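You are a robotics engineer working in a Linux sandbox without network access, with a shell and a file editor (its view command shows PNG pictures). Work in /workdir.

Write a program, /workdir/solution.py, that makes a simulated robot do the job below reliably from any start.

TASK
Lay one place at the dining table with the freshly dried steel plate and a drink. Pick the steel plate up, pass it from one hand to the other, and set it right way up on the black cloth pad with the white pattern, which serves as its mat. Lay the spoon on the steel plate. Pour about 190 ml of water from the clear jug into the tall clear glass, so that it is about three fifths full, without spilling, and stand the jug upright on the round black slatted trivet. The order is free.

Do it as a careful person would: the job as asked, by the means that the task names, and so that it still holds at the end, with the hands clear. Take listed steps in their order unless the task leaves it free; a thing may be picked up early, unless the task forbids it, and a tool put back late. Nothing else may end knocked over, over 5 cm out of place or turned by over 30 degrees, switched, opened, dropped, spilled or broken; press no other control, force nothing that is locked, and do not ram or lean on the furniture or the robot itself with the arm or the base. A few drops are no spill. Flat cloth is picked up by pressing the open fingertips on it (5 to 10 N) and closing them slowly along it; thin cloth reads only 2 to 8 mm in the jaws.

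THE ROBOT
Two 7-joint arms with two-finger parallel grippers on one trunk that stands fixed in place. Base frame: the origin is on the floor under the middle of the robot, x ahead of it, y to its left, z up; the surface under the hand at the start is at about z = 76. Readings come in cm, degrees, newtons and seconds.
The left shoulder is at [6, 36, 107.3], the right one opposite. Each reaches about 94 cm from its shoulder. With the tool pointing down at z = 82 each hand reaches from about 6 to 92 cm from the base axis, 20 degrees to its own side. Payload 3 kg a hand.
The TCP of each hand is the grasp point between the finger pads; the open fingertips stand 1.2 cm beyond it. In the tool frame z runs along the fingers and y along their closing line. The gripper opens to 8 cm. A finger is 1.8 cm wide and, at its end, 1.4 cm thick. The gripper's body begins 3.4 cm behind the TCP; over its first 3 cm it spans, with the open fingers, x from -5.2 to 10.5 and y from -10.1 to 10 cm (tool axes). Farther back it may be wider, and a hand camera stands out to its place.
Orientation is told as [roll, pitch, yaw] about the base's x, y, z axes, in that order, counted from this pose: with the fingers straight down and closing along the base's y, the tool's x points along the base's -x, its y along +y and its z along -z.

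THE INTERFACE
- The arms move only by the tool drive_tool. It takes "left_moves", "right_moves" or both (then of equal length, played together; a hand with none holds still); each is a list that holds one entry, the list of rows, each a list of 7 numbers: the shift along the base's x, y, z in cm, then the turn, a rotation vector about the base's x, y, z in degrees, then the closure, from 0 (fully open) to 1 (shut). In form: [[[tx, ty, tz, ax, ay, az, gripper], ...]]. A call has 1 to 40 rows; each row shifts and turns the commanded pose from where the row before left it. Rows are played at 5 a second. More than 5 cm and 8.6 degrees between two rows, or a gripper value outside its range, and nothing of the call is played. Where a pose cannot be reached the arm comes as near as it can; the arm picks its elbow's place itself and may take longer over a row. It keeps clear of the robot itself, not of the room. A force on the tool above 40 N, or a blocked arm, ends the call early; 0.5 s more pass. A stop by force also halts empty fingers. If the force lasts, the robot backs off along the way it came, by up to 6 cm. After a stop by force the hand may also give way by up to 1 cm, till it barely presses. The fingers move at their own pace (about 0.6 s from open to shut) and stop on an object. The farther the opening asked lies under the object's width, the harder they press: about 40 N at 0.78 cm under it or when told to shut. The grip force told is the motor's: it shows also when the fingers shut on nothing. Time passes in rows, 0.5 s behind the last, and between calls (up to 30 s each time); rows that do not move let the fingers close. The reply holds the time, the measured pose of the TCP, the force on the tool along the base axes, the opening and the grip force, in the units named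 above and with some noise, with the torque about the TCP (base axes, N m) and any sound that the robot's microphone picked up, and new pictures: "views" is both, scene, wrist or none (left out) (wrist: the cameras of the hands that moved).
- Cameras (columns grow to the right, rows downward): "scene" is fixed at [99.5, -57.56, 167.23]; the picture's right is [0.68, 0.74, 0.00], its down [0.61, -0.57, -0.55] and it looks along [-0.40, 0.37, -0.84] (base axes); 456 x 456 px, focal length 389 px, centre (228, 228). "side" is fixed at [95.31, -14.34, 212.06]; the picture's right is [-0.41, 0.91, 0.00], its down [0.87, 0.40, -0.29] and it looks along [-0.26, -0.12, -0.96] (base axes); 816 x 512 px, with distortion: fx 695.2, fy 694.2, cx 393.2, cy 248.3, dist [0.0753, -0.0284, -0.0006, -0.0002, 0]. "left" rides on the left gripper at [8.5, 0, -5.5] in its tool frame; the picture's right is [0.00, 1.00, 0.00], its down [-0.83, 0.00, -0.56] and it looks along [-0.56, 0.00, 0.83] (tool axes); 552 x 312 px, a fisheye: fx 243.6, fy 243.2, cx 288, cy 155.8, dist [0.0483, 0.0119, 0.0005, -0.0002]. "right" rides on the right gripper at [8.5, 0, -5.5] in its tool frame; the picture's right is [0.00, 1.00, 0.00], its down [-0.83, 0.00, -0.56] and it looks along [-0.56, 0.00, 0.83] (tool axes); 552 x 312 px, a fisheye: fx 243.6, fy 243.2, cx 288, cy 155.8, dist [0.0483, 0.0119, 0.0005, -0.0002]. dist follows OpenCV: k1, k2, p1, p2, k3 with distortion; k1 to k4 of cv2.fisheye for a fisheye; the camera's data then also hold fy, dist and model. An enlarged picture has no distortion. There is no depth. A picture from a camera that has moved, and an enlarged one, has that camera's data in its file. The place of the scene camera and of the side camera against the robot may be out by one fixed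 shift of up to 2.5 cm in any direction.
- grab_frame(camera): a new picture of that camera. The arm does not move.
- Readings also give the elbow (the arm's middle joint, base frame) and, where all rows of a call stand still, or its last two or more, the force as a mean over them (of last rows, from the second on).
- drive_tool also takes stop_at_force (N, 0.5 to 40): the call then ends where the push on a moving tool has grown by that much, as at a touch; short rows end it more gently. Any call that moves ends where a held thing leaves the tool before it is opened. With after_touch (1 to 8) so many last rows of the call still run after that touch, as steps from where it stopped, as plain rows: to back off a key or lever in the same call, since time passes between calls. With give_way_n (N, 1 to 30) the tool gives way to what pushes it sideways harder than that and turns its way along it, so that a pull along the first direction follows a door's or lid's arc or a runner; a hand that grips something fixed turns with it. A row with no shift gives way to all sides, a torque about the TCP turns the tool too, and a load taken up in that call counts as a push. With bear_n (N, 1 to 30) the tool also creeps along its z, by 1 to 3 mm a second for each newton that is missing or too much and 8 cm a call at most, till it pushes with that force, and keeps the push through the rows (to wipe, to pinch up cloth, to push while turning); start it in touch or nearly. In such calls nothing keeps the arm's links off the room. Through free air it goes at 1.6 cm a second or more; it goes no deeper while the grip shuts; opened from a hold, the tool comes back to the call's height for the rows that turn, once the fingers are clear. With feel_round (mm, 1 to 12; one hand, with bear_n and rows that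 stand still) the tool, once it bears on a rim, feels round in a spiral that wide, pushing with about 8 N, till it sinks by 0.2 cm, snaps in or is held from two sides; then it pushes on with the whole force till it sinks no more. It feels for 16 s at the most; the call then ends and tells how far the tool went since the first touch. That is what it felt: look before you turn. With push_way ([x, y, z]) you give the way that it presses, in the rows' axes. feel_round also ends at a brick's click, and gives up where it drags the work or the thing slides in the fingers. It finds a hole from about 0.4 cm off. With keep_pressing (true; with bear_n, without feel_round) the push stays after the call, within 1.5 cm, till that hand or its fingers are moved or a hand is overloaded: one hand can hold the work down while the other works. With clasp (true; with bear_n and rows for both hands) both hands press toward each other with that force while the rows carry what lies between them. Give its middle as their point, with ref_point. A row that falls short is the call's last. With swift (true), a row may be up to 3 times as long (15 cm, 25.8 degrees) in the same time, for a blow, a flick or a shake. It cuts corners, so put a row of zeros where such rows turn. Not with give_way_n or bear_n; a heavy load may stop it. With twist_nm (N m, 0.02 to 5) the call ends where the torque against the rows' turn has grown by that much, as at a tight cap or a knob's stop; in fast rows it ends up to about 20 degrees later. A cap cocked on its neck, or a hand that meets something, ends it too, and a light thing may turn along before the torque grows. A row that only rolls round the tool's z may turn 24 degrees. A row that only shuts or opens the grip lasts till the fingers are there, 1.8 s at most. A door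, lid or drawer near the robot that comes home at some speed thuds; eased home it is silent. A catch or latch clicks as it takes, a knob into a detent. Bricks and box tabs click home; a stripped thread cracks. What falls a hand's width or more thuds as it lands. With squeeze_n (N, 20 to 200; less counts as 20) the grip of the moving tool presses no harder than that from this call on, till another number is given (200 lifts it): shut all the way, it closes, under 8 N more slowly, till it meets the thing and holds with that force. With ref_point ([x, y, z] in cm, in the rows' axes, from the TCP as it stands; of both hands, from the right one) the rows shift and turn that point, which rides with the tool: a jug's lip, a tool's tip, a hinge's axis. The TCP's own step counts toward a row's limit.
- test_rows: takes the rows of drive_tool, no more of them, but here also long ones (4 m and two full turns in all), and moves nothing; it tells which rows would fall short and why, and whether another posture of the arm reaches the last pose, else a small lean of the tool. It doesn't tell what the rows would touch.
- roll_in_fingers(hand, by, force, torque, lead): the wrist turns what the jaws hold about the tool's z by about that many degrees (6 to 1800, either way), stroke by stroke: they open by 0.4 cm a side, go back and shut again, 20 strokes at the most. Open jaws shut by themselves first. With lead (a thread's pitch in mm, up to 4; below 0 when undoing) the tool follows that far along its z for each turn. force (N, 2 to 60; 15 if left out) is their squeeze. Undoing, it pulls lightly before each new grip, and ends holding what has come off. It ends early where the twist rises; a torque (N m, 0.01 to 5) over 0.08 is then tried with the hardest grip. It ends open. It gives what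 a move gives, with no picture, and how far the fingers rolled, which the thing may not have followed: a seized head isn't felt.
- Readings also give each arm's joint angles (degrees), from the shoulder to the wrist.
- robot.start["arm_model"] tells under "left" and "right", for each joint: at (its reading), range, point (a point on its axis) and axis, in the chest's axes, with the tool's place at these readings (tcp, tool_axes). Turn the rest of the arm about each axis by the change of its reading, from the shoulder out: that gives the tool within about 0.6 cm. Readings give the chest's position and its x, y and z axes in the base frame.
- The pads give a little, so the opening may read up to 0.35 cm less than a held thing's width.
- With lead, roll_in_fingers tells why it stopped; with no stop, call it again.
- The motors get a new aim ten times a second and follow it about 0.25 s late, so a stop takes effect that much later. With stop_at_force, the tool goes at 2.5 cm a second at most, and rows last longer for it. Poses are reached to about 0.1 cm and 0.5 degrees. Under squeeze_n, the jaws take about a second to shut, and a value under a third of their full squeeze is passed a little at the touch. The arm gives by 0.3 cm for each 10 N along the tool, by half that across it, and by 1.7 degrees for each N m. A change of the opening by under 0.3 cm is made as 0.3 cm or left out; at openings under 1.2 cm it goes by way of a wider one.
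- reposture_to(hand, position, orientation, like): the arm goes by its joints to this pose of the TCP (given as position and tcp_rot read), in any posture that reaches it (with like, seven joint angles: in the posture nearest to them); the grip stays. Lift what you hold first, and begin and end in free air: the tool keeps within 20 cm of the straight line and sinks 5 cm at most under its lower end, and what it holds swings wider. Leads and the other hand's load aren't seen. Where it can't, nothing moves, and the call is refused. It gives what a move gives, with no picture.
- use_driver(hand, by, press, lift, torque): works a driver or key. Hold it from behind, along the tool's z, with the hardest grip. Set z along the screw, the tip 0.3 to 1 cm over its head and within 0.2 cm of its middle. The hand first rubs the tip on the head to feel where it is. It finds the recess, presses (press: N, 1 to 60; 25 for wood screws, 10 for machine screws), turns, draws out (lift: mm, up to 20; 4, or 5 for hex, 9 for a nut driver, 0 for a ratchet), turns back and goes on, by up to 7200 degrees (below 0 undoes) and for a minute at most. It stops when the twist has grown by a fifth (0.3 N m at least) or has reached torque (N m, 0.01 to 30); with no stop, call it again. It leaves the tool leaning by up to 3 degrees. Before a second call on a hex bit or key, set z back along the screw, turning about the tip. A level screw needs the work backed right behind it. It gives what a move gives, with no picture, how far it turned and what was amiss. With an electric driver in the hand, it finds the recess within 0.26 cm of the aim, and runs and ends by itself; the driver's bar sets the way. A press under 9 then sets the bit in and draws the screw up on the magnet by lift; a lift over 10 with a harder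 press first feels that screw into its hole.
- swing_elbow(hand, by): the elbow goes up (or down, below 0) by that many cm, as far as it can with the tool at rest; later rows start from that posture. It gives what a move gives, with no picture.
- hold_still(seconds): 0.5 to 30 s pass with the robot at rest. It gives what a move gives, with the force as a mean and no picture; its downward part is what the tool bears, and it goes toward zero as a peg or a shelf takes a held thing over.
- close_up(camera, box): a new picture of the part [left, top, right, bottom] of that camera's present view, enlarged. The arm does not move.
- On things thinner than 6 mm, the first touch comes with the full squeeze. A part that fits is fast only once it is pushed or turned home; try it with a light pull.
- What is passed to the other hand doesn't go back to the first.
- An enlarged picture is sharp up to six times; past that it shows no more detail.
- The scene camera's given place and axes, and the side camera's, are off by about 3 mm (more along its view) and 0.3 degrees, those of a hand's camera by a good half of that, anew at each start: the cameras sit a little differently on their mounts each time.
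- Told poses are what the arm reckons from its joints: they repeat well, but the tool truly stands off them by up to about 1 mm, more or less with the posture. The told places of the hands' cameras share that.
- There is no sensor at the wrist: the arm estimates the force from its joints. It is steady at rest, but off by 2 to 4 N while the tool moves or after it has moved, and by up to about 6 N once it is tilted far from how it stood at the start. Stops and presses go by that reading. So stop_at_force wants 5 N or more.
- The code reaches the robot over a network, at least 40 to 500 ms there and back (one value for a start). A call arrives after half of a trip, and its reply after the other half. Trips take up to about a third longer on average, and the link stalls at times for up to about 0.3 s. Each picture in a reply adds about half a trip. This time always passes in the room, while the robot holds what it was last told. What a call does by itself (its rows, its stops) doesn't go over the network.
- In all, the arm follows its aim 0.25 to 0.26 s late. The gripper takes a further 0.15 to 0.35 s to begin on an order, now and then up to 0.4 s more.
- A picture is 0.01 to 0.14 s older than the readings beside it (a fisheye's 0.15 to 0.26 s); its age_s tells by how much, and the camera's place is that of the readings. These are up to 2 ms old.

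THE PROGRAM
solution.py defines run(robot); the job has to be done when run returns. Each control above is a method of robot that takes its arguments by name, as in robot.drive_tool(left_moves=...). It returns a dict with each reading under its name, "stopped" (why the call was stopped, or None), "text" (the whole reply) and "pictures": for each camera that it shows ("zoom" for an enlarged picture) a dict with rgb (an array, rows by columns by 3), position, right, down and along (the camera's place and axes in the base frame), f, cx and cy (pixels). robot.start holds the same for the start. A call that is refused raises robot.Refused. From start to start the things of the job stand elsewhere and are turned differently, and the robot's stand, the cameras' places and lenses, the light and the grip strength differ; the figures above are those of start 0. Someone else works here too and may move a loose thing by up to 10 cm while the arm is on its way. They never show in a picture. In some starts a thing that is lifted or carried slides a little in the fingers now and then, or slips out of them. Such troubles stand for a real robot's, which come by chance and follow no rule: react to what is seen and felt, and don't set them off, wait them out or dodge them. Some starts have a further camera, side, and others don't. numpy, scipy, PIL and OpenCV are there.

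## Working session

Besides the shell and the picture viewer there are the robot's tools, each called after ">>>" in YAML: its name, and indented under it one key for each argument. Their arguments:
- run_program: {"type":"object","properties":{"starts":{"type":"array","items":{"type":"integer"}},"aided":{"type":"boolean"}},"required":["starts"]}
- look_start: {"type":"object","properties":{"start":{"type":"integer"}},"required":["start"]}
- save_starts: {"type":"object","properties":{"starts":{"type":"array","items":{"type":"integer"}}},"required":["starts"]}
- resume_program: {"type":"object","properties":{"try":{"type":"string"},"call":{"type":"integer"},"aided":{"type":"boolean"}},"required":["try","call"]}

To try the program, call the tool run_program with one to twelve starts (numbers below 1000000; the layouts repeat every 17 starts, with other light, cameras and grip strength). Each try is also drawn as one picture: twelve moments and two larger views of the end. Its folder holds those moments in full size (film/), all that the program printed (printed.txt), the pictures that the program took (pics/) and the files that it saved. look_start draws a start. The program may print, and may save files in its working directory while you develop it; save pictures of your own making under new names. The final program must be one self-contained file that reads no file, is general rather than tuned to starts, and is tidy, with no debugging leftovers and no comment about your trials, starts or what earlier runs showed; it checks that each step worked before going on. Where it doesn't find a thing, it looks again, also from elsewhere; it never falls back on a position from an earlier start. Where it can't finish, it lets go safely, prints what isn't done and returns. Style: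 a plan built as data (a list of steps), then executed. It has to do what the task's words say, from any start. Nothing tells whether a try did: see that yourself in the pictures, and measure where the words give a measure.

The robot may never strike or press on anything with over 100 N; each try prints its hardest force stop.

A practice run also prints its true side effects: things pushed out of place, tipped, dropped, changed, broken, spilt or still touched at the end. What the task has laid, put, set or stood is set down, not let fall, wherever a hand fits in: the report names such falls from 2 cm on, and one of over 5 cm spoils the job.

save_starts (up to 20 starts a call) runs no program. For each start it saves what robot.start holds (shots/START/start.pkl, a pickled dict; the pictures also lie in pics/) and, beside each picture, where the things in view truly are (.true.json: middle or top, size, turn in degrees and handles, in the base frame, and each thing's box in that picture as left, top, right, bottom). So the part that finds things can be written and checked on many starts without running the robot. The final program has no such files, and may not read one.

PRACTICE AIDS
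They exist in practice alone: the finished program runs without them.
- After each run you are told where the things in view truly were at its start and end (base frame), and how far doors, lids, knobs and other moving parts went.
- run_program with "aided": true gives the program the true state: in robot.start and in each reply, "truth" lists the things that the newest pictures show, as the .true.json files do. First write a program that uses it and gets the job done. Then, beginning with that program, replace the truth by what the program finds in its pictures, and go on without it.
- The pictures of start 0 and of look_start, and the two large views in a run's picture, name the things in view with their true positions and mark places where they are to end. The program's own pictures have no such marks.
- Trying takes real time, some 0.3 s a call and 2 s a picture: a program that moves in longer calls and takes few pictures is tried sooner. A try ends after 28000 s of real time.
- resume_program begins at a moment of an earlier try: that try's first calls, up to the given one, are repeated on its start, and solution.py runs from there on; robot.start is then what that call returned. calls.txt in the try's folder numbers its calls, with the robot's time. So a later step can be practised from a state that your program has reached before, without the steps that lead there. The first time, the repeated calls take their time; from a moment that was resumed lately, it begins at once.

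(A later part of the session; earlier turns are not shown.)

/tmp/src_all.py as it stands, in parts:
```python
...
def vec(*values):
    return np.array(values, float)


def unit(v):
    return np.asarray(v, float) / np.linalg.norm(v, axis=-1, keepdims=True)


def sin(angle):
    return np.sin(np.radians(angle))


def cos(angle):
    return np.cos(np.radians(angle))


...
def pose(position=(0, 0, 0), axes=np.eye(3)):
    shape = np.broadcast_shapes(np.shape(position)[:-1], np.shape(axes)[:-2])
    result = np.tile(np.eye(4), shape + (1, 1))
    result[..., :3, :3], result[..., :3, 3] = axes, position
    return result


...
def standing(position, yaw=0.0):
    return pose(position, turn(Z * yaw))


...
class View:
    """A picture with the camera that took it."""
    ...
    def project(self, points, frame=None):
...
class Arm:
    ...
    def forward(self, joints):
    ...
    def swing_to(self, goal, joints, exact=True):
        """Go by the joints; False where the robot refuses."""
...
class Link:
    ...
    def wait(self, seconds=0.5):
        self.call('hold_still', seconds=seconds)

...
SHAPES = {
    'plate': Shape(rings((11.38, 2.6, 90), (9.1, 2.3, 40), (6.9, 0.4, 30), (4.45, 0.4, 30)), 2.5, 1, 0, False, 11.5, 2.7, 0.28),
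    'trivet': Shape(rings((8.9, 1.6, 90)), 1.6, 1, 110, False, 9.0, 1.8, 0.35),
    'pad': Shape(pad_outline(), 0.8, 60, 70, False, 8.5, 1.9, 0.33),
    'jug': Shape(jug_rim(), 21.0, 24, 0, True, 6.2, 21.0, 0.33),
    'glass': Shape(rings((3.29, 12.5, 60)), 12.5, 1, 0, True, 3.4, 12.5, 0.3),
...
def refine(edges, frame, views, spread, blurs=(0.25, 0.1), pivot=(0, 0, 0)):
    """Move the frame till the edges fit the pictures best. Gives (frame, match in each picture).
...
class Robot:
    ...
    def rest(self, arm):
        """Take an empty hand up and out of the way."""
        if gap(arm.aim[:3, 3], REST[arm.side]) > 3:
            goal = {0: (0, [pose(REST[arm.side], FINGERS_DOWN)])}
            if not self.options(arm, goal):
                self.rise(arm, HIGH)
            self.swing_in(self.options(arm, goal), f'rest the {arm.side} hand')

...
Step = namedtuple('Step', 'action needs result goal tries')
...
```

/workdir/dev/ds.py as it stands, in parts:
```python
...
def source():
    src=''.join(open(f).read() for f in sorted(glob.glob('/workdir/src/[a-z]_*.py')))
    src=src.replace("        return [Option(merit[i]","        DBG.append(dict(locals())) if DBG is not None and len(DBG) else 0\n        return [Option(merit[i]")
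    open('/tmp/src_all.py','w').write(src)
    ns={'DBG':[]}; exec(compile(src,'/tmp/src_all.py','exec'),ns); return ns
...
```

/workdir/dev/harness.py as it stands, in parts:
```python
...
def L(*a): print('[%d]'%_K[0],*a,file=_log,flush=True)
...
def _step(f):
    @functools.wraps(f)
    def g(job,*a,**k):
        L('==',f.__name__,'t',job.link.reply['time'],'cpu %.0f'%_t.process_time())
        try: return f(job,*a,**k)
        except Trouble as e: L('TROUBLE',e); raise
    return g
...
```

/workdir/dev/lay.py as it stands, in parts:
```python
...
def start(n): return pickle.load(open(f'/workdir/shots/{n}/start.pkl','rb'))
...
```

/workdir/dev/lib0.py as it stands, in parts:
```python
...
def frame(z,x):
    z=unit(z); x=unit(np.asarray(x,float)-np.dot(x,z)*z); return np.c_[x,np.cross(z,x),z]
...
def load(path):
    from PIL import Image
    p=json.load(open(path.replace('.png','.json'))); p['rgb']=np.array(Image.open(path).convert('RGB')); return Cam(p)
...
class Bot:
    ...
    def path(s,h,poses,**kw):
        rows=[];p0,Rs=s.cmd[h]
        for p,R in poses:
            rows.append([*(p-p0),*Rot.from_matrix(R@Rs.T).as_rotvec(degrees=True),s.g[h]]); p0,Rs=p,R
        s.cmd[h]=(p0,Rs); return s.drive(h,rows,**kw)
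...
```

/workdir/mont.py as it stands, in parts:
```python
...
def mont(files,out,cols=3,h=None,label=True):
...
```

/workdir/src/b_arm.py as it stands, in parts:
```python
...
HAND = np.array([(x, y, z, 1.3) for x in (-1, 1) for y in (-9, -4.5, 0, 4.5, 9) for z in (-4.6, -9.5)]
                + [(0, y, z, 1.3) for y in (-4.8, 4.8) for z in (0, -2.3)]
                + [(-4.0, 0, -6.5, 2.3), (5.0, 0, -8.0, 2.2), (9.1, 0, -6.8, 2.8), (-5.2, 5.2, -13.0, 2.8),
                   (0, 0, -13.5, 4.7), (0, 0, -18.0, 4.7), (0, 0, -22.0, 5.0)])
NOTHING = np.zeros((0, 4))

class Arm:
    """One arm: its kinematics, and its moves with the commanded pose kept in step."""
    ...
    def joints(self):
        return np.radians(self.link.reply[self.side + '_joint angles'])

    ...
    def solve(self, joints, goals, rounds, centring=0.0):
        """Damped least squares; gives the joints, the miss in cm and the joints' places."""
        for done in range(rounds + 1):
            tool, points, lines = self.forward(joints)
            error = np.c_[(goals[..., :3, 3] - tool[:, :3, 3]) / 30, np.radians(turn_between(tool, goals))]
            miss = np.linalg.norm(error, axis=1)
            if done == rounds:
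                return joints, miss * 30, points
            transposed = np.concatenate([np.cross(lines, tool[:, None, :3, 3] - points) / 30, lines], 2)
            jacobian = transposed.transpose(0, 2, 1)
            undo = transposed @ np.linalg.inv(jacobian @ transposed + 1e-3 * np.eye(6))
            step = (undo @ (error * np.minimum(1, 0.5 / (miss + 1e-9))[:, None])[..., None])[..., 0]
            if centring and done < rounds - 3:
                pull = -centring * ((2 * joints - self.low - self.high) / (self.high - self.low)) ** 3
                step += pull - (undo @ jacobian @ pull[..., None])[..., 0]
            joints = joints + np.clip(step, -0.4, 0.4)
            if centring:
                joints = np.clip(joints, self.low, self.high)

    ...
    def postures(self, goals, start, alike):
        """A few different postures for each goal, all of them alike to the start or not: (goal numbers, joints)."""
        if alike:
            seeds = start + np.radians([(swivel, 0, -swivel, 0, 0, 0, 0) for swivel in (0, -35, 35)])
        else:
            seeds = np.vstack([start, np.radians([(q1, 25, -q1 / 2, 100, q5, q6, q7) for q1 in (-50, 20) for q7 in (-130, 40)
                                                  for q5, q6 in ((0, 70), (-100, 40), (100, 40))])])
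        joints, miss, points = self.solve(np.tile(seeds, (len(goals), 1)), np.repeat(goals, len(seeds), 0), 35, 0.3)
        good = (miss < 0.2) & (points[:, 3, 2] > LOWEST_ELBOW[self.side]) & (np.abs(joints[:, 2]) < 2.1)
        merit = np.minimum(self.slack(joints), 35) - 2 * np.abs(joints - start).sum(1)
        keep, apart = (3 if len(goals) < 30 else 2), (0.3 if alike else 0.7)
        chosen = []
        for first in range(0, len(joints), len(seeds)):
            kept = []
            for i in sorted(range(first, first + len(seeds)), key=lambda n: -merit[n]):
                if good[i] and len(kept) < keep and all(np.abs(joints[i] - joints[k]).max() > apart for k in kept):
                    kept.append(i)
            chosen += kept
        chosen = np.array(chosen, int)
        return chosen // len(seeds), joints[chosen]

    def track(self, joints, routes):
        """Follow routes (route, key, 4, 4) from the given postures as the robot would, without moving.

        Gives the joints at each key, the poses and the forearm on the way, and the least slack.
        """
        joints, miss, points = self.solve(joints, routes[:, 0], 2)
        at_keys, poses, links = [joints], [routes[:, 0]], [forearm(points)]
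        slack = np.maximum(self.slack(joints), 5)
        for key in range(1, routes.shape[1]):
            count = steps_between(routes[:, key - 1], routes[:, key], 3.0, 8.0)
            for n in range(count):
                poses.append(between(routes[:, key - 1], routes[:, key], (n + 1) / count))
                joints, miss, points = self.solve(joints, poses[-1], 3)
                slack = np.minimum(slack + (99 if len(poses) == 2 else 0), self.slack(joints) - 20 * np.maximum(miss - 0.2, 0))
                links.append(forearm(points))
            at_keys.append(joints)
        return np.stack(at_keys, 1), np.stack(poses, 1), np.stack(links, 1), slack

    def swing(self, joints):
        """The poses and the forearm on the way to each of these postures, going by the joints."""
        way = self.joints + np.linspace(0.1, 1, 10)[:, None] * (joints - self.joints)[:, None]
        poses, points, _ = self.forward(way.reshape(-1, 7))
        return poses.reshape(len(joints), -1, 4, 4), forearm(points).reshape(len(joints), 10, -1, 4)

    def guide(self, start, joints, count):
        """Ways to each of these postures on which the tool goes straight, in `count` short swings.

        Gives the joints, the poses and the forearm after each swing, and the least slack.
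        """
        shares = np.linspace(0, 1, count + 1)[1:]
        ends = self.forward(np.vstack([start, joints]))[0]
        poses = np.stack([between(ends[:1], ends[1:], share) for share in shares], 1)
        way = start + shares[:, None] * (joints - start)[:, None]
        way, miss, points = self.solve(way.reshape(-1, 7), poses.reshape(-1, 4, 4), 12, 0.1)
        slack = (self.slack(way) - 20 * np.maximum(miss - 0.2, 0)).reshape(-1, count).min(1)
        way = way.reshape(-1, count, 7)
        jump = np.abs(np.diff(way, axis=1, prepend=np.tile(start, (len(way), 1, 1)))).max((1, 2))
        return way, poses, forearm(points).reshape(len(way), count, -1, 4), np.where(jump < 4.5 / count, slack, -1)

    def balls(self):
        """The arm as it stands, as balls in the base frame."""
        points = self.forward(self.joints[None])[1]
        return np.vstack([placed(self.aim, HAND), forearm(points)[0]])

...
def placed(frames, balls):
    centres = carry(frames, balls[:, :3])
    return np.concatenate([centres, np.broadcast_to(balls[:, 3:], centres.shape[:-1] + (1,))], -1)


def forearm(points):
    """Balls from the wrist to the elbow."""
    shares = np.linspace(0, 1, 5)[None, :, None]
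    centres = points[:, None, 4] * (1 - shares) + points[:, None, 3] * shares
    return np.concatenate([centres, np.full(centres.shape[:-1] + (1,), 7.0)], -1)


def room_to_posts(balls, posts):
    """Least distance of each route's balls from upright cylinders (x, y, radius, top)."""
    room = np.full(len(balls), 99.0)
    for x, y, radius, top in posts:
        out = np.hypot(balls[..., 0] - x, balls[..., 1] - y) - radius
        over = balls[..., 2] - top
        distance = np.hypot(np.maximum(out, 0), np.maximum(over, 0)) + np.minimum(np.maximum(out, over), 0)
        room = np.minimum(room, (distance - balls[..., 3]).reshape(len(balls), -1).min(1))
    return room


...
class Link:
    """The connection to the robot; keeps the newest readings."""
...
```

```bash
cd /workdir && cat dev/harness.py dev/dry.py dev/lay.py dev/build.sh dev/l.sh dev/x_jug.py
```

```text
# ---- dev harness: logs to log.txt, never feeds truth into the program
import os,sys,time as _t,pickle,functools,traceback
np.set_printoptions(suppress=True,precision=1,linewidth=200)
_N={'plate':'steel plate','trivet':'trivet','pad':'pot holder','jug':'water jug','glass':'tall glass','spoon':'spoon'}
_log=open('log.txt','w'); _T={}; _J=[None]; _K=[0]; _last={}
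def L(*a): print('[%d]'%_K[0],*a,file=_log,flush=True)
class _R:
    def __init__(s,r): s._r=r; s.start=r.start; s.Refused=r.Refused; s._up(r.start)
    def _up(s,rep):
        for t in rep.get('truth') or []:
            o=_T.get(t['name']); _T[t['name']]=t
            n=[k for k in _N if _N[k]==t['name']]
            if n and o and _J[0] and n[0] in _J[0].things and n[0] not in _J[0].busy.values() and gap(o['centre'],t['centre'])>1.5: L('!! MOVED',n[0],o['centre'],'->',t['centre'],t.get('yaw'),t.get('tilt'))
    def __getattr__(s,k):
        f=getattr(s._r,k)
        def g(**kw):
            _K[0]+=1
            try: rep=f(**kw)
            except s.Refused as e: L('refused',k,str(e)[:200]); raise
            s._up(rep)
            if k=='test_rows' and 'fall short' in rep['text']: L('short',rep['text'][:200])
            if k!='test_rows':
                x=[l for l in rep['text'].split('\n') if l and not l.startswith(('left_','right_','time','chest','stops so far','hardest','picture','zoom','scene','left:','right:','truth')) and 'joints allow' not in l]
                if x and k not in('close_up','grab_frame'): L('  text',k,str(x)[:260])
            return rep
        return g
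def tframe(n):
    o=_T.get(_N[n])
    if not o: return None
    return vec(*o['centre'])-(2.2*heading(o['yaw']) if n=='jug' and not o['tilt']>8 else 0),o.get('yaw',0),o.get('tilt',0)
def wrapf(cls,name,after):
    f=getattr(cls,name) if cls else globals()[name]
    @functools.wraps(f)
    def g(*a,**k):
        r=f(*a,**k); after(r,*a,**k); return r
    if cls: setattr(cls,name,g)
    else: globals()[name]=g
def _keep(tag,obj):
    os.makedirs('keep',exist_ok=True); pickle.dump(obj,open('keep/%03d_%s.pkl'%(_K[0],tag),'wb'))
def _vd(v): return {k:x for k,x in v.__dict__.items()}
def _m(r,name,view,*a,**k):
    t=tframe(name); L(' measure',name,'%.2f'%r[0],r[1][:3,3],'yaw %.0f'%bearing(r[1][:3,0]),'' if t is None else 'err %s yaw %.1f true z %.1f tilt %s'%((r[1][:3,3]-t[0])[:2],wrap(bearing(r[1][:3,0])-t[1]) if name in('jug','spoon') else 0,t[0][2],t[2]))
wrapf(None,'measure',_m)
_CEN={'plate':vec(0,0,1.35),'jug':vec(2.2,0,10.5),'spoon':vec(0,0,.8)}
def _rf(r,edges,frame,views,spread,*a,**k):
    if a:
        d=inverse(frame)@r[0]; L('  refine',np.round(r[1],2).tolist(),'shift',d[:3,3],'turn',Rotation.from_matrix(d[:3,:3]).as_rotvec(degrees=True)); _keep('refine',(edges,frame,[_vd(v) for v in views],r,dict(_T)))
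wrapf(None,'refine',_rf)
def _h(r,job,arm,*a,**k):
    h=job.held[arm.side]; F=arm.measured@h.frame; o=_T.get(_N[h.name])
    L(' in hand',h.name,r,'w',arm.width,'' if not o else 'err %s tilt %.1f/%s yaw %.0f/%s'%(carry(F,_CEN[h.name][None])[0]-o['centre'],np.degrees(np.arccos(F[2,2])),o['tilt'],bearing(F[:3,0]),o['yaw']))
wrapf(Robot,'seen_in_hand',_h)
wrapf(Robot,'swing_in',lambda r,job,o,what: what.startswith(('look','rest','survey')) or L(' way',what,r.arm.side,r.tag,'merit %.1f of %d'%(r.merit,len(o)),np.degrees(r.arm.joints).round()))
wrapf(Arm,'grip',lambda r,arm,c,**k: L('  grip',arm.side,c,'w',r,'F',arm.link.reply[arm.side+'_gripper_force'],arm.force,'z %.1f'%arm.measured[2,3]))
def _w(r,glass,view,empty,*a,**k):
    j=_J[0]; a_=j.worker; F=a_.measured@j.held[a_.side].frame if a_.side in j.held else np.eye(4); L(' water','%.0f'%(r if np.isscalar(r) else r[0]),'tilt %.1f/%s'%(np.degrees(np.arccos(F[2,2])),_T.get('water jug',{}).get('tilt')),'Fz',a_.force[2]); _keep('water',(glass,_vd(view),_vd(empty)))
wrapf(None,'water_in',_w)
_init=Job.__init__
def _i(s,r): _init(s,r); _J[0]=s
Job.__init__=_i
def _step(f):
    @functools.wraps(f)
    def g(job,*a,**k):
        L('==',f.__name__,'t',job.link.reply['time'],'cpu %.0f'%_t.process_time())
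        try: return f(job,*a,**k)
        except Trouble as e: L('TROUBLE',e); raise
    return g
PLAN=[_step(p) if callable(p) else p._replace(action=_step(p.action)) for p in PLAN]
_run=run
def run(robot):
    _run(_R(robot))
"""Dry run of the planner with own kinematics, perception = truth.  dry.py [layouts] [seed] """
import sys,time,os,copy; sys.path.insert(0,'/workdir/dev'); from ds import *; import lay
G=source(); globals().update(G)
np.set_printoptions(suppress=True,precision=1,linewidth=200)
N={'plate':'steel plate','trivet':'trivet','pad':'pot holder','jug':'water jug','glass':'tall glass','spoon':'spoon'}
def tf(T,n):
    o=T[N[n]]; yaw=o.get('yaw',0); return standing(vec(*o['centre'][:2],76)-(2.2*heading(yaw) if n=='jug' else 0),yaw)
def world():
    if not os.path.exists('/workdir/dev/world.pkl'):
        W={}
        for n,d in sets():
            top,cl=table_top([View(p) for t,p,_,_ in d if t.startswith('survey_')])
            W.setdefault(n%17,(top,cl,{k:tf(d[-1][2],k) for k in N}))
        pickle.dump(W,open('/workdir/dev/world.pkl','wb'))
    return pickle.load(open('/workdir/dev/world.pkl','rb'))
class Fake:
    class Refused(Exception): pass
    def __init__(s,n): s.start=s.rep=lay.start(n); s.rep['stopped']=None; s.rep['text']=''; s.rows=0
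    def put(s,side,q):
        a=s.job.arms[side]; T=a.forward(q[None])[0][0]; s.rep=dict(s.rep,text='',stopped=None)
        s.rep[side+'_joint angles']=np.degrees(q); s.rep[side+'_position']=T[:3,3]
        with warnings.catch_warnings():
            warnings.simplefilter('ignore'); s.rep[side+'_tcp_rot']=Rotation.from_matrix(T[:3,:3]@FINGERS_DOWN).as_euler('xyz',degrees=True)
        return s.rep
    def follow(s,k):
        side='left' if 'left_moves' in k else 'right'; a=s.job.arms[side]; keys=[a.aim]
        for r in k[side+'_moves'][0]: keys.append(pose(keys[-1][:3,3]+r[:3],turn(r[3:6])@keys[-1][:3,:3]))
        q,_,_,sl=a.track(a.joints[None],np.array(keys)[None]); return side,q[0,-1],sl[0],r[6]
    def drive_tool(s,**k):
        side,q,sl,c=s.follow(k); s.put(side,q); b=s.job.busy.get(side); s.rows+=len(k[side+'_moves'][0])
        w=8*(1-c)
        if c==1: w={'plate':2.5 if k.get('squeeze_n')==20 and side not in s.job.held else .3,'spoon':.7}.get(b,0)
        if c==1 and b=='jug': w=2.2
        if c==0 and b=='jug': w=6.4
        s.rep[side+'_gripper_width']=w
        if sl<0: s.rep['text']='out of reach'; print('   !! out of reach',side,round(sl),np.degrees(q).round())
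        return s.rep
    def test_rows(s,**k): return {'text':'fall short' if s.follow(k)[2]<0 else ''}
    def reposture_to(s,hand,like,**k): return s.put(hand,np.radians(like))
    def hold_still(s,**k): return s.rep
def make(n,things=None,verbose=False):
    top,cl,T=W[n]; T=dict(things or T); fake=Fake(n)
    class J(G['Job0']):
        def __init__(s,r): super().__init__(r); fake.job=s; s.table,s.heaps=top,cl; s.things=dict(T); s.ways=[]
        def find_things(s): s.rest(s.arms['left'])
        def seen(s,name,arm,near,*a,**k): return near
        def confirm(s,name,arm): return s.things[name]
        def lower_jug(s,o): s.ways.append('down %s %s %.0f'%(o.arm.side[0],np.round(o.tag),o.merit)); super().lower_jug(o)
        def way_for(s,w):
            o=super().way_for(w)
            if w.__name__[0]=='p': s.ways.append('pour %s %.0f'%(o.tag,o.merit))
            return o
        def seen_in_hand(s,*a,**k): return True
        def snap(s,*a,**k): return None
        def spoon_on_plate(s,arm,laid): return laid
        def water(s,*a,**k):
            a_=s.worker; s.most=max(getattr(s,'most',0),np.degrees(np.arccos(min(1,(a_.aim@s.held[a_.side].frame)[2,2])))); return max(0,(s.most-73)*27)
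        def swing_in(s,o,what):
            r=super().swing_in(o,what)
            if not what.startswith(('look','rest')): s.ways.append('%s:%s %s %.0f/%d'%(what.split()[-1],r.arm.side[0],r.tag,r.merit,len(o)))
            return r
    return fake,J
W=world(); G['Job0']=G['Job']; PLAN0=list(G['PLAN'])
def perturb(n,seed):
    top,cl,T=W[n]; r=np.random.default_rng(seed*100+n); T=dict(T)
    while True:
        k=r.choice(['plate','jug','jug','glass','trivet','spoon','pad']); F=standing(T[k][:3,3]+heading(r.uniform(0,360))*r.uniform(4,10),bearing(T[k][:3,0])+r.uniform(-20,20)); p=F[:3,3]
        if all(gap(p,T[o][:3,3])>SHAPES[k].size+SHAPES[o].size*(.6 if o=='spoon' else 1)+1 for o in T if o!=k) and room_to_heaps(np.r_[p+Z,SHAPES[k].size*(.5 if k=='spoon' else 1)][None,None],cl)[0]>1 and top[around(p,SHAPES[k].size*.5)].all():
            T[k]=F; return T,'%s->%s'%(k,p[:2])
def dry(n,seed=0,only=None):
    T,note=perturb(n,seed) if seed else (None,'')
    fake,J=make(n,T); G['Job']=J; t=time.time()
    G['PLAN'][:]=[p._replace(action=getattr(J,p.action.__name__),tries=min(p.tries,int(os.environ.get('TRIES',1)))) for p in PLAN0 if not only or p.action.__name__ in only]
    print('%2d'%n,note,end=' ')
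    G['run'](fake); print('     ',' | '.join(fake.job.ways),'%.0fs'%(time.time()-t),flush=True); return fake
def explain(d,top=6):
    s=d['self']; sl,room=d['slack'],d['room']; arm=d['arm']
    for i in np.argsort(-(np.minimum(sl,12)/4+np.minimum(room,2)))[:top]:
        h=d['hand'][i:i+1]; ps=s.posts(d['skip']); r=[room_to_posts(h,[p])[0] for p in ps] or [99]; hp=room_to_heaps(h,s.heaps)[0]; k=int(np.argmin(r)); q=d['at_keys'][i]
        bi=np.argmin([room_to_posts(h[:,:,b:b+1],ps[k:k+1])[0] for b in range(h.shape[2])]); pi=np.argmin([room_to_posts(h[:,b:b+1],ps[k:k+1])[0] for b in range(h.shape[1])])
        print('  ',arm.side,d['tags'][d['numbers'][i]],'slack %.0f room %.1f'%(sl[i],room[i]),'heap %.1f hand %.1f'%(hp,r[k]),np.round(ps[k]),'ball',d['body'][bi],'at %d/%d'%(pi,h.shape[1]),'other %.1f'%room_to_balls(h,d['avoid'])[0],'keyslack',arm.slack(q).round(),np.degrees(q[np.argmin(arm.slack(q))]).round())
def at(n,facts=(),things=None):
    fake,J=make(n,things); j=J(fake); j.rest(j.arms['left']); j.rest(j.arms['right']); j.things['plate']=standing(j.plate_goal()); return j
if __name__=='__main__':
    ns=range(17) if len(sys.argv)<2 or sys.argv[1]=='all' else map(int,sys.argv[1].split(','))
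    for n in ns:
        for seed in (map(int,sys.argv[2].split(',')) if len(sys.argv)>2 else [0]): dry(n,seed,os.environ.get('ONLY'))
import json,glob,pickle,numpy as np
def truth(n):
    T={}
    for f in sorted(glob.glob(f'/workdir/shots/{n}/pics/*.true.json')):
        d=json.load(open(f))
        k=[v for v in d.values() if isinstance(v,list) and v and isinstance(v[0],dict)]
        for l in k:
            for t in l: T[t['name']]=t
    return T
def start(n): return pickle.load(open(f'/workdir/shots/{n}/start.pkl','rb'))
if __name__=='__main__':
    for n in range(20):
        T=truth(n); s=start(n)
        print(n,' '.join('%s(%.0f,%.0f%s)'%(k.split()[-1][:5],*T[k]['centre'][:2],',%d'%T[k]['yaw'] if k in('water jug','spoon') else '') for k in ['steel plate','pot holder','spoon','water jug','tall glass','trivet'] if k in T), np.round(s['left_position']),np.round(s['right_position']),np.round(s['pictures']['scene']['position']),np.round(s['chest position']), [k for k in T if k not in ['steel plate','pot holder','spoon','water jug','tall glass','trivet']])
#!/bin/bash
# build.sh [extra dev files...] : concatenates src/*.py (+ extras) into solution.py
cd /workdir; cat src/[a-z]_*.py "$@" > solution.py; python -m py_compile solution.py && wc -l solution.py
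#!/bin/bash
# l.sh [n] [grep -v pattern]: logs of last n runs
for d in $(ls -dtr /workdir/runs/* | tail -${1:-1}); do echo "#### $d"; grep -Ev "${2:-^$}" $d/log.txt | cut -c1-${3:-200}; done

def x_jug(job):
    arm=job.arms['right']
    def st(t):
        arm.link.robot.grab_frame(camera='scene'); o=_T['water jug']; L(t,'w',arm.width,arm.force,np.array(arm.link.reply['right_torque'])*10,'jug',vec(*o['centre'])-2.2*heading(o['yaw']),'tilt',o['tilt'],'yaw',o['yaw'],round(bearing(arm.measured[:3,0])))
    for by,lift in ((-60,0),(-60,.4),(120,0)):
        jug=job.find('jug',[arm]); job.things.pop('jug')
        top=aimed(vec(7.6,0,18.5),-Z,X)
        pv=pose((-5.8 if lift else 0,0,0))
        keys=[shifted(jug@pv@standing((0,0,0),by*k/12)@inverse(pv)@top,Z*lift) for k in range(13)]
        job.things['jug']=jug
        option=job.swing_in(job.options(arm,{1:(0,[shifted(keys[0],Z*16),jug@top,*keys])},anchor=1,skip=['jug']),'turn')
        arm.grip(.4); L(arm.move(jug@top,speed=.5,stop_at_force=8)); st('down'); arm.grip(1); st('shut')
        for k in range(0,12,3):
            L(arm.move(*keys[k:k+4],speed=.5,spin=2.5)); st('turn')
        arm.move(shifted(arm.aim,-Z*lift),speed=.2); arm.grip(.4); st('open'); arm.go(shifted(arm.aim,Z*14)); arm.grip(0)
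PLAN=[PLAN[0],Step(_step(x_jug),[],'x','x',1)]
```

```bash
cd /workdir && cat dev/ds.py mont.py; python -c "
import sys; sys.path.insert(0,'dev'); import lay, numpy as np
np.set_printoptions(suppress=True,precision=2,linewidth=200)
s=lay.start(0); m=s['arm_model']['right']
for k,v in m.items(): print(k); print(np.array(v))
"; ls runs | tail -5; ls runs/023_start3; ls runs/023_start3/film; grep -n "lean" -A2 -B6 runs/023_start3/log.txt | head -60
```

```text
import glob,pickle,sys,numpy as np
sys.path.insert(0,'/workdir'); 
def source():
    src=''.join(open(f).read() for f in sorted(glob.glob('/workdir/src/[a-z]_*.py')))
    src=src.replace("        return [Option(merit[i]","        DBG.append(dict(locals())) if DBG is not None and len(DBG) else 0\n        return [Option(merit[i]")
    open('/tmp/src_all.py','w').write(src)
    ns={'DBG':[]}; exec(compile(src,'/tmp/src_all.py','exec'),ns); return ns
def sets():
    for f in sorted(glob.glob('/workdir/runs/01[37]_*/data.pkl'),key=lambda f:int(f.split('start')[1].split('/')[0])):
        yield int(f.split('start')[1].split('/')[0]),pickle.load(open(f,'rb'))
import sys
from PIL import Image, ImageDraw
def mont(files,out,cols=3,h=None,label=True):
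    ims=[Image.open(f).convert('RGB') if isinstance(f,str) else Image.fromarray(f) for f in files]
    if h: ims=[i.resize((int(i.width*h/i.height),h),Image.LANCZOS) for i in ims]
    w=max(i.width for i in ims); hh=max(i.height for i in ims)
    rows=(len(ims)+cols-1)//cols
    W=Image.new('RGB',(w*min(cols,len(ims)),hh*rows))
    for k,i in enumerate(ims):
        if label and isinstance(files[k],str): ImageDraw.Draw(i).text((3,3),files[k].split('/')[-1],fill=(255,0,0))
        W.paste(i,((k%cols)*w,(k//cols)*hh))
    W.save(out)
if __name__=='__main__':
    mont(sys.argv[4:],sys.argv[1],int(sys.argv[2]),int(sys.argv[3]) or None)
at
[ -2.7  -23.39  -2.02 124.33  -0.83  79.1   -4.31]
range
[[-164.  164.]
 [ -99.   99.]
 [-164.  164.]
 [   6.  174.]
 [-164.  164.]
 [ -33.  179.]
 [-209.  119.]]
point
[[  6.   -36.     0.  ]
 [  6.   -36.     0.  ]
 [ -6.53 -35.41  29.  ]
 [  1.01 -36.06  32.28]
 [ 40.16 -39.18  33.08]
 [ 40.16 -39.18  33.08]
 [ 48.92 -39.85  22.37]]
axis
[[ 0.    0.    1.  ]
 [ 0.05  1.    0.  ]
 [-0.4   0.02  0.92]
 [ 0.08  1.    0.01]
 [ 0.98 -0.08 -0.19]
 [ 0.08  1.   -0.  ]
 [-0.   -0.   -1.  ]]
slides
[False False False False False False False]
tcp
[ 48.91 -39.86  12.37]
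tool_axes
[[-1.  0.  0.]
 [ 0.  1. -0.]
 [-0. -0. -1.]]
022_start0
022_start34
023_start0
023_start3
023_start5
calls.txt
film
film.png
keep
log.txt
pics
printed.txt
solution.py
00_0s.png
01_26s.png
02_48s.png
03_76s.png
04_104s.png
05_135s.png
06_160s.png
07_204s.png
08_259s.png
09_333s.png
10_400s.png
11_493s.png
55-[154]   grip right 0.35 w 5.18 F 0.1 [ 0.8 -0.4 -1.7] z 94.5
56-[157]   grip right 0 w 7.97 F 0.1 [-0.4 -1.2  0.6] z 108.1
57-[161]  measure jug 0.68 [ 67.2 -45.1  76. ] yaw 12 err [-0.4 -0. ] yaw 0.1 true z 86.5 tilt 0
58-[166]  way the jug's handle right (0, -1, 24) merit 63.9 of 1 [  24.   34.   -8.   87.  -80.  100. -150.]
59-[167]   grip right 0.75 w 2.05 F 0.0 [ 3.7  0.9 -2.3] z 112.8
60-[169]   refine [0.55] shift [0.9 0.  0. ] turn [0.  0.  3.2]
61:[171]   text drive_tool ['the right forearm leant on something, up to 21 N', 'stopped in row 8 (right hand): the arm was blocked; the commanded pose is now the measured one']
62-[171] TROUBLE the right hand was stopped: stopped in row 8 (right hand): the arm was blocked; the commanded pose is now the measured one
63-[173]   grip right 0.75 w 2.05 F 0.0 [ 2.3  0.7 -2.3] z 90.2
--
66-[180]  measure glass 0.61 [ 52.3 -17.   76. ] yaw 0 err [-0.1 -0.2] yaw 0.0 true z 82.3 tilt 0
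67-[184]  measure trivet 0.66 [ 68.8 -11.3  76. ] yaw 0 err [-0.2 -0.3] yaw 0.0 true z 76.9 tilt 0
68-[188]  measure jug 0.68 [ 67.2 -45.1  76. ] yaw 13 err [-0.4 -0. ] yaw 1.0 true z 86.5 tilt 0
69-[193]  way the jug's handle right (0, -1, 24) merit 63.9 of 1 [  31.   33.  -16.   88.  -76.   96. -150.]
70-[194]   grip right 0.75 w 1.98 F 0.1 [ 1.7 -0.  -3.7] z 112.8
71-[196]   refine [0.54] shift [0.9 0.  0. ] turn [0.  0.  2.7]
72:[198]   text drive_tool ['the right forearm leant on something, up to 9 N']
73-[200]   refine [0.18] shift [ 0.4 -0.2  0. ] turn [  0.   0. -24.]
74-[200] TROUBLE the jug is not where it was
75-[202]   grip right 0.75 w 1.98 F 0.0 [ 2.4 -0.4 -2.4] z 88.8
76:[203]   text drive_tool ['the right forearm leant on something, up to 29 N', 'stopped in row 4 (right hand): the arm was blocked; the commanded pose is now the measured one']
77-[205]   grip right 0 w 8.0 F 0.1 [ 1.8 -0.5 -2.4] z 108.1
78-[205] == pick_jug t 339.8 cpu 34
```

View /workdir/runs/023_start3/film.png

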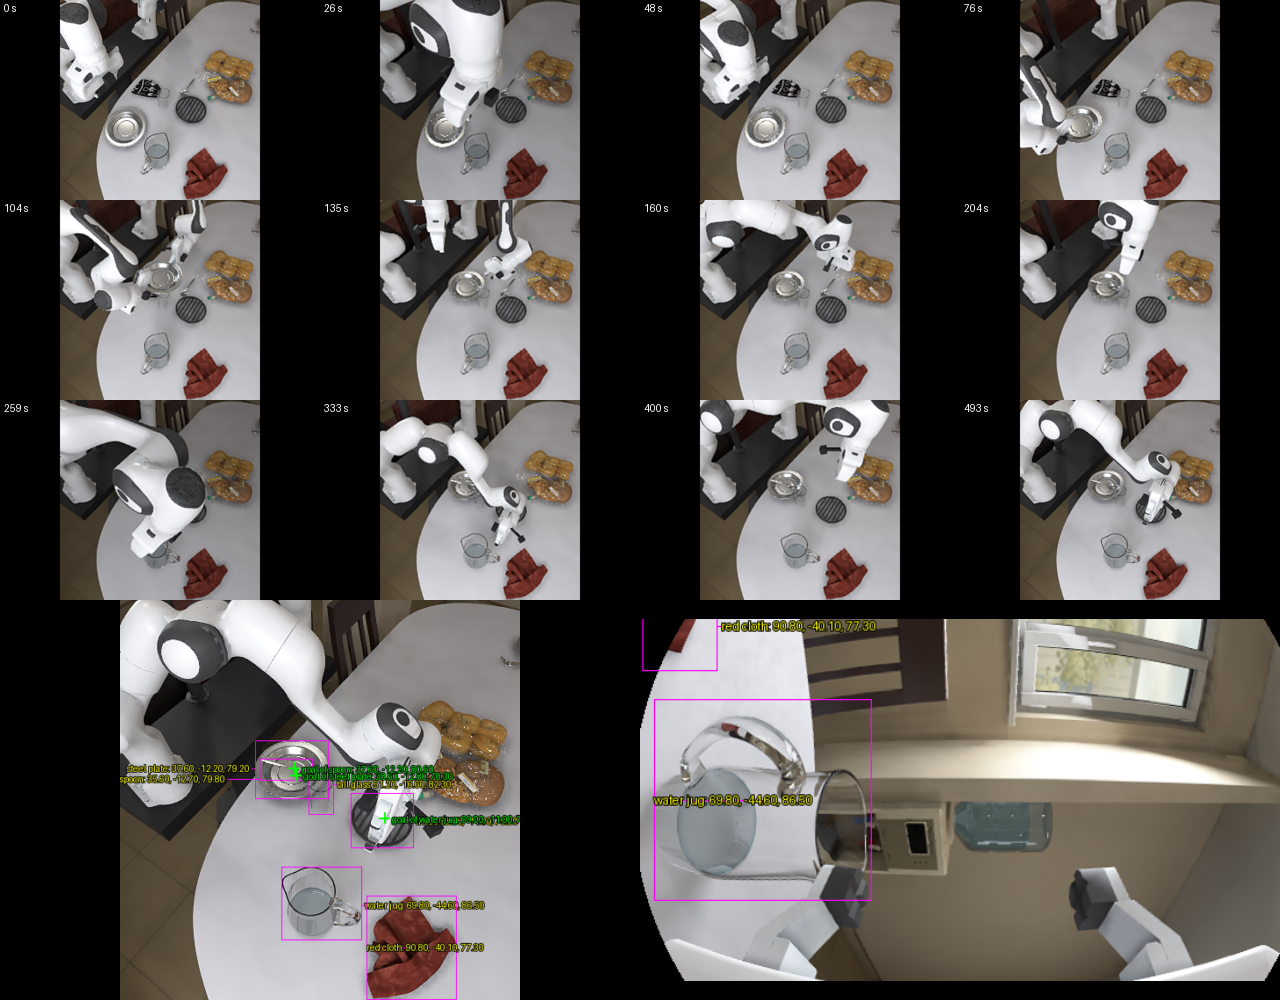

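```bash
cd /workdir && cat > dev/x_arm.py <<'EOF'

def x_arm(job):
    out=[]
    R,Lf=job.arms['right'],job.arms['left']
    job.rest(Lf)
    for q in ([24,20,-8,87,-80,100,-150],[0,20,0,100,80,100,0],[-10,10,0,90,0,60,0]):
        q=np.radians(q); T=R.forward(q[None])[0][0]; L(T[:3,3])
        L(R.swing_to(T,q))
        job.link.wait()
        for cam in ('scene','side'):
            try: out.append((dict(job.link.reply),job.link.robot.grab_frame(camera=cam)['pictures'][cam]))
            except Exception as e: L(e)
    pickle.dump(out,open('arm.pkl','wb'))
PLAN=[Step(_step(x_arm),[],'x','x',1)]
EOF
dev/build.sh dev/harness.py dev/x_arm.py
```

```text
1525 solution.py
```

>>> run_program:
  starts: [0]

```text
start 0: the program ran to its end; ended at 22 s after 17 calls; force stops 0; side effects: none; picture: runs/024_start0/film.png
truly, at the start (base frame, cm): steel plate middle [53.5, -45.0, 77.4], turned -175.0 degrees; pot holder middle [48.5, -17.9, 76.9]; spoon middle [70.0, -2.0, 76.8], turned -90.0 degrees; water jug middle [78.0, -52.4, 86.5], turned -90.0 degrees; tall glass middle [80.4, -32.2, 82.3], turned -107.0 degrees; trivet middle [88.6, -17.2, 76.9], turned -178.0 degrees
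truly, at the end (base frame, cm): steel plate middle [53.5, -45.0, 77.4], turned -175.0 degrees; pot holder middle [48.5, -17.9, 76.9]; spoon middle [70.0, -2.0, 76.8], turned -90.0 degrees; water jug middle [78.0, -52.4, 86.5], turned -90.0 degrees; tall glass middle [80.4, -32.2, 82.3], turned -107.0 degrees; trivet middle [88.6, -17.2, 76.9], turned -178.0 degrees
The place is laid, with 0 ml in the glass.
```

```bash
cd /workdir && python - <<'EOF'
import re
p='src/b_arm.py'; s=open(p).read()
s=s.replace('''(0, 0, -13.5, 4.7), (0, 0, -18.0, 4.7), (0, 0, -22.0, 5.0)])
''','''(0, 0, -13.5, 4.7), (0, 0, -18.0, 4.9), (0, 0, -22.0, 5.2), (0, 0, -25.0, 5.0)])
# The forearm as balls about the wrist's centre: y along the wrist's hinge, z along the forearm. It has a bracket on one side.
FOREARM = np.array([(0, -0.5, 0, 5.6), (0, 4.0, 0, 5.6), (0, 8.2, 0, 5.5), (0, 9.0, -5.0, 4.4), (0, 8.5, -9.5, 4.1), (0, 7.5, -14.0, 4.2),
                    (0, 4.5, -18.5, 5.5), (0, 0.5, -21.5, 6.2), (0, 0, -27.0, 6.2), (0, 0, -33.0, 7.0)])
''')
s=s.replace('''            if done == rounds:
                return joints, miss * 30, points
''','''            if done == rounds:
                return joints, miss * 30, forearm(points, lines)
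''')
s=s.replace("gives the joints, the miss in cm and the joints' places.","gives the joints, the miss in cm and the forearm's balls.")
s=s.replace('''        joints, miss, points = self.solve(np.tile(seeds, (len(goals), 1)), np.repeat(goals, len(seeds), 0), 35, 0.3)
        good = (miss < 0.2) & (points[:, 3, 2] > LOWEST''','''        joints, miss, balls = self.solve(np.tile(seeds, (len(goals), 1)), np.repeat(goals, len(seeds), 0), 35, 0.3)
        good = (miss < 0.2) & (balls[:, -1, 2] > LOWEST''')
s=s.replace('''        joints, miss, points = self.solve(joints, routes[:, 0], 2)
        at_keys, poses, links = [joints], [routes[:, 0]], [forearm(points)]''','''        joints, miss, balls = self.solve(joints, routes[:, 0], 2)
        at_keys, poses, links = [joints], [routes[:, 0]], [balls]''')
s=s.replace("joints, miss, points = self.solve(joints, poses[-1], 3)","joints, miss, balls = self.solve(joints, poses[-1], 3)")
s=s.replace("links.append(forearm(points))","links.append(balls)")
s=s.replace('''        poses, points, _ = self.forward(way.reshape(-1, 7))
        return poses.reshape(len(joints), -1, 4, 4), forearm(points).reshape''','''        poses, points, lines = self.forward(way.reshape(-1, 7))
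        return poses.reshape(len(joints), -1, 4, 4), forearm(points, lines).reshape''')
s=s.replace("way, miss, points = self.solve(way","way, miss, balls = self.solve(way")
s=s.replace("return way, poses, forearm(points).reshape","return way, poses, balls.reshape")
s=s.replace('''        points = self.forward(self.joints[None])[1]
        return np.vstack([placed(self.aim, HAND), forearm(points)[0]])''','''        return np.vstack([placed(self.aim, HAND), forearm(*self.forward(self.joints[None])[1:])[0]])''')
a=s.index('def forearm('); b=s.index('def room_to_posts')
s=s[:a]+'''def forearm(points, lines):
    """Balls from the wrist to the elbow, for many postures."""
    frames = pose(points[:, 4], np.stack([np.cross(lines[:, 5], lines[:, 4]), lines[:, 5], lines[:, 4]], -1))
    elbow = np.c_[points[:, 3], np.full(len(points), 9.0)]
    return np.concatenate([placed(frames, FOREARM), elbow[:, None]], 1)


'''+s[b:]
open(p,'w').write(s)
EOF
cat > dev/ov.py <<'EOF'
import sys; sys.path.insert(0,'/workdir/dev'); sys.path.insert(0,'/workdir'); from ds import *; import lay
G=source(); globals().update(G)
from mont import mont
class F: pass
f=F(); f.start=lay.start(0); link=Link(f); arm=Arm(link,'right'); ims=[]
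for rep,pic in pickle.load(open('/workdir/runs/024_start0/arm.pkl','rb')):
    link.reply=rep; arm.aim=arm.measured; v=View(pic); k=2 if v.size[0]<500 else 1.6
    im=cv2.resize(v.rgb,None,fx=k,fy=k,interpolation=cv2.INTER_CUBIC)
    B=arm.balls(); m=np.zeros(im.shape[:2],np.uint8)
    for b in B:
        d=unit(b[:3]-v.frame[:3,3]); u=unit(np.cross(d,X)); w=np.cross(d,u); a=np.linspace(0,6.283,40)[:,None]
        px=v.project(b[:3]+b[3]*(np.cos(a)*u+np.sin(a)*w))*k; cv2.fillPoly(m,[px.astype(np.int32)],1)
    cv2.drawContours(im,cv2.findContours(m,cv2.RETR_LIST,cv2.CHAIN_APPROX_NONE)[0],-1,(255,0,0),1)
    ims.append(im[:700,:900] if k==2 else im[:820,:900])
mont(ims,'/tmp/v/a.png',2,560)
EOF
mkdir -p /tmp/v; python dev/ov.py; cat runs/024_start0/log.txt
```

```text
[0] == x_arm t 0.0 cpu 0
[2] [ 70.7 -38.4 126.9]
[4] True
[7] [ 64.4 -14.4 116.3]
[9] True
[12] [ 73.2 -47.8 122. ]
[14] True
```

View /tmp/v/a.png

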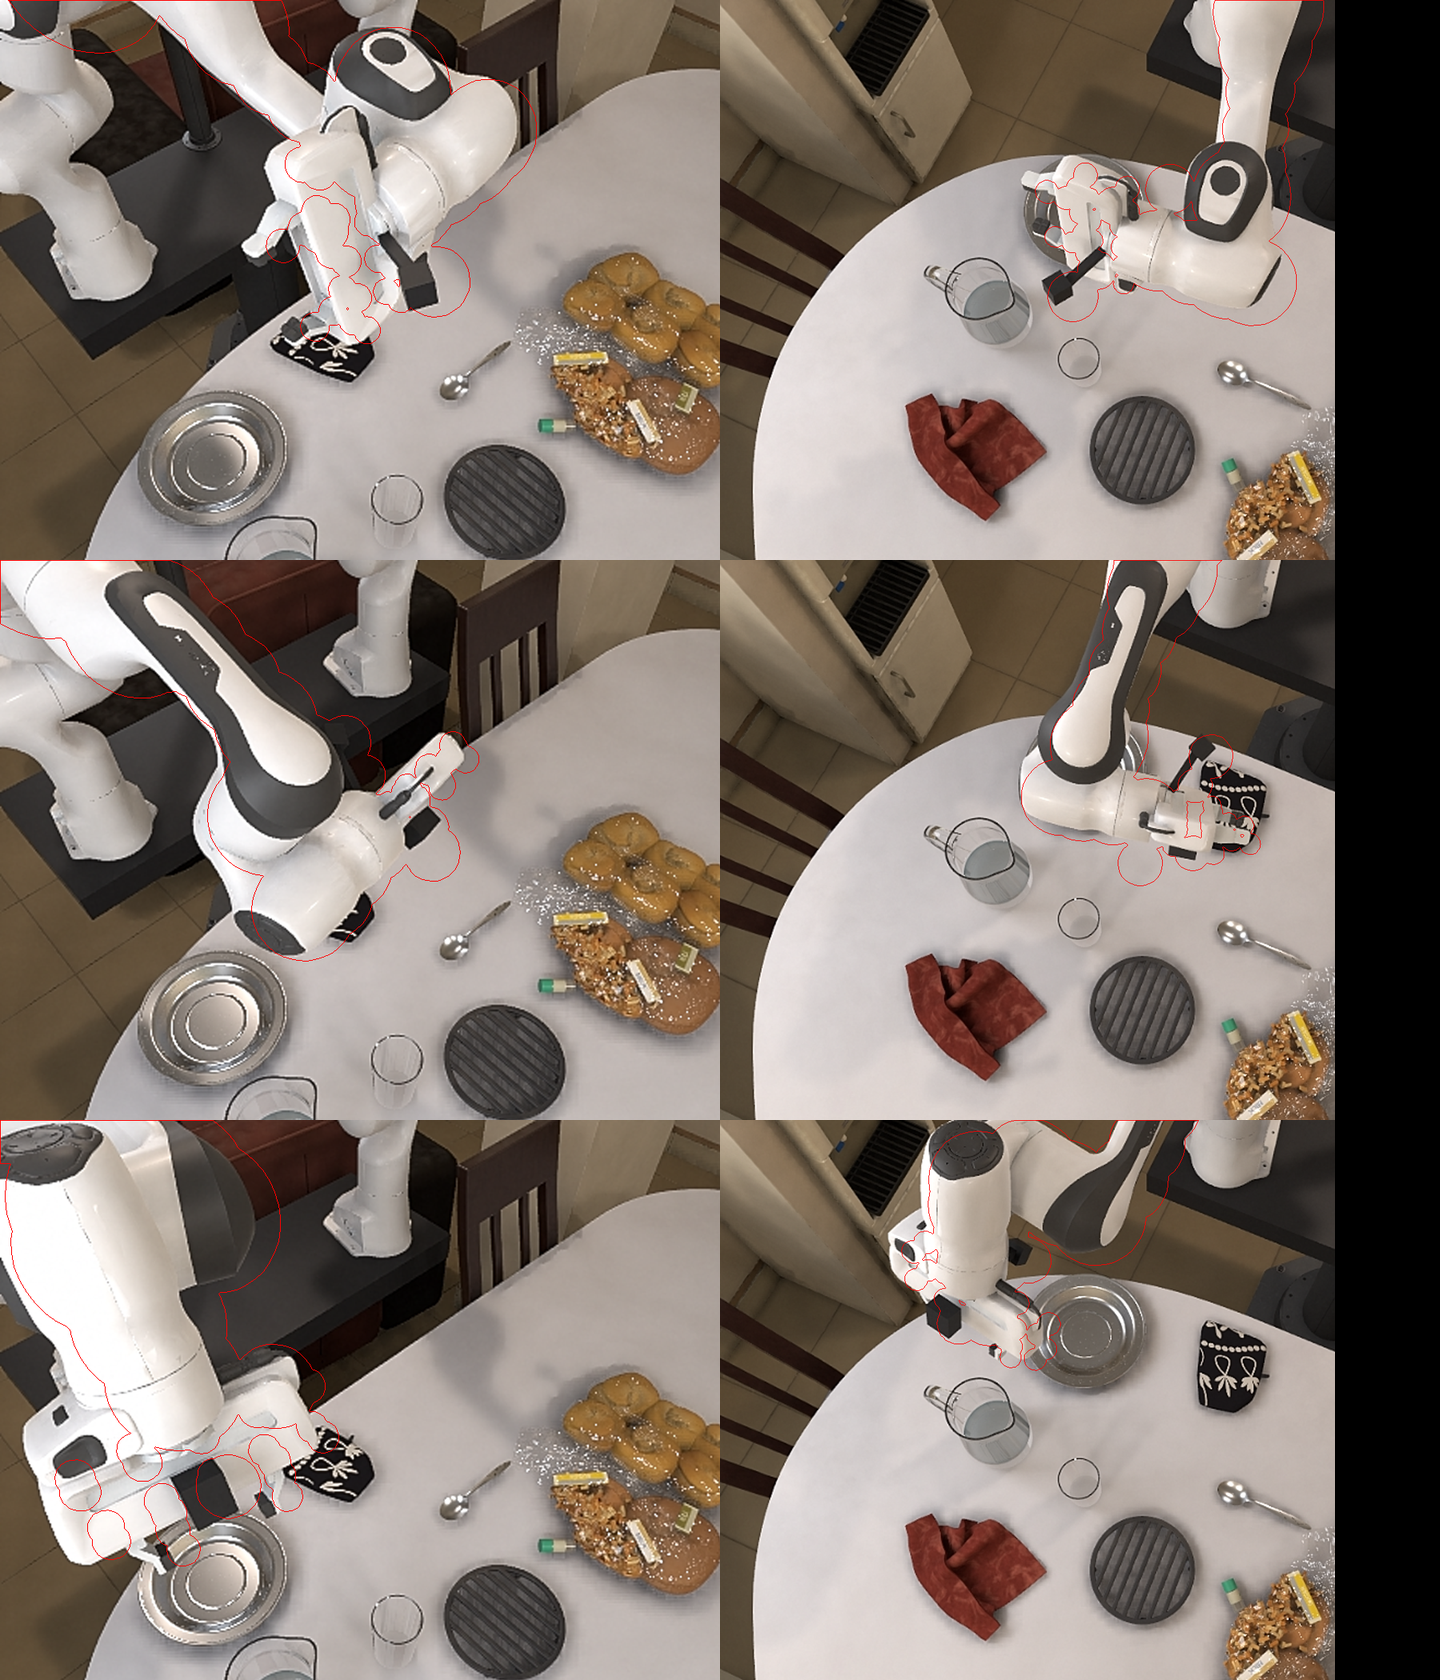

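```bash
cd /workdir && python - <<'EOF'
p='src/b_arm.py'; s=open(p).read()
s=s.replace("(-5.2, 5.2, -13.0, 2.8),","(0, -6.4, -12.8, 3.0),")
open(p,'w').write(s)
p='dev/ov.py'; s=open(p).read()
s=s.replace("k=2 if","v.frame[:3,3]+=SH; k=2 if")
s=s.replace("class F: pass","""class F: pass
D=pickle.load(open('/workdir/runs/024_start0/arm.pkl','rb')); vs=[View(D[0][1]),View(D[1][1])]
E=SHAPES['trivet'].edges; fr,m=refine(E,standing((88.6,-17.2,76)),vs,(1.5,1.5,1.5,0,0,0),(1,.5,.25,.1)); SH=vec(88.6,-17.2,76)-fr[:3,3]; print(SH,m)""")
s=s.replace("mont(ims,'/tmp/v/a.png',2,560)","mont([ims[i] for i in (0,1,2,4)],'/tmp/v/a.png',2,500)")
open(p,'w').write(s)
EOF
python dev/ov.py
```

```text
[ 0.1138361   1.74154026 -0.8073291 ] [0.7983558909986417, 0.8569415246242158]
```

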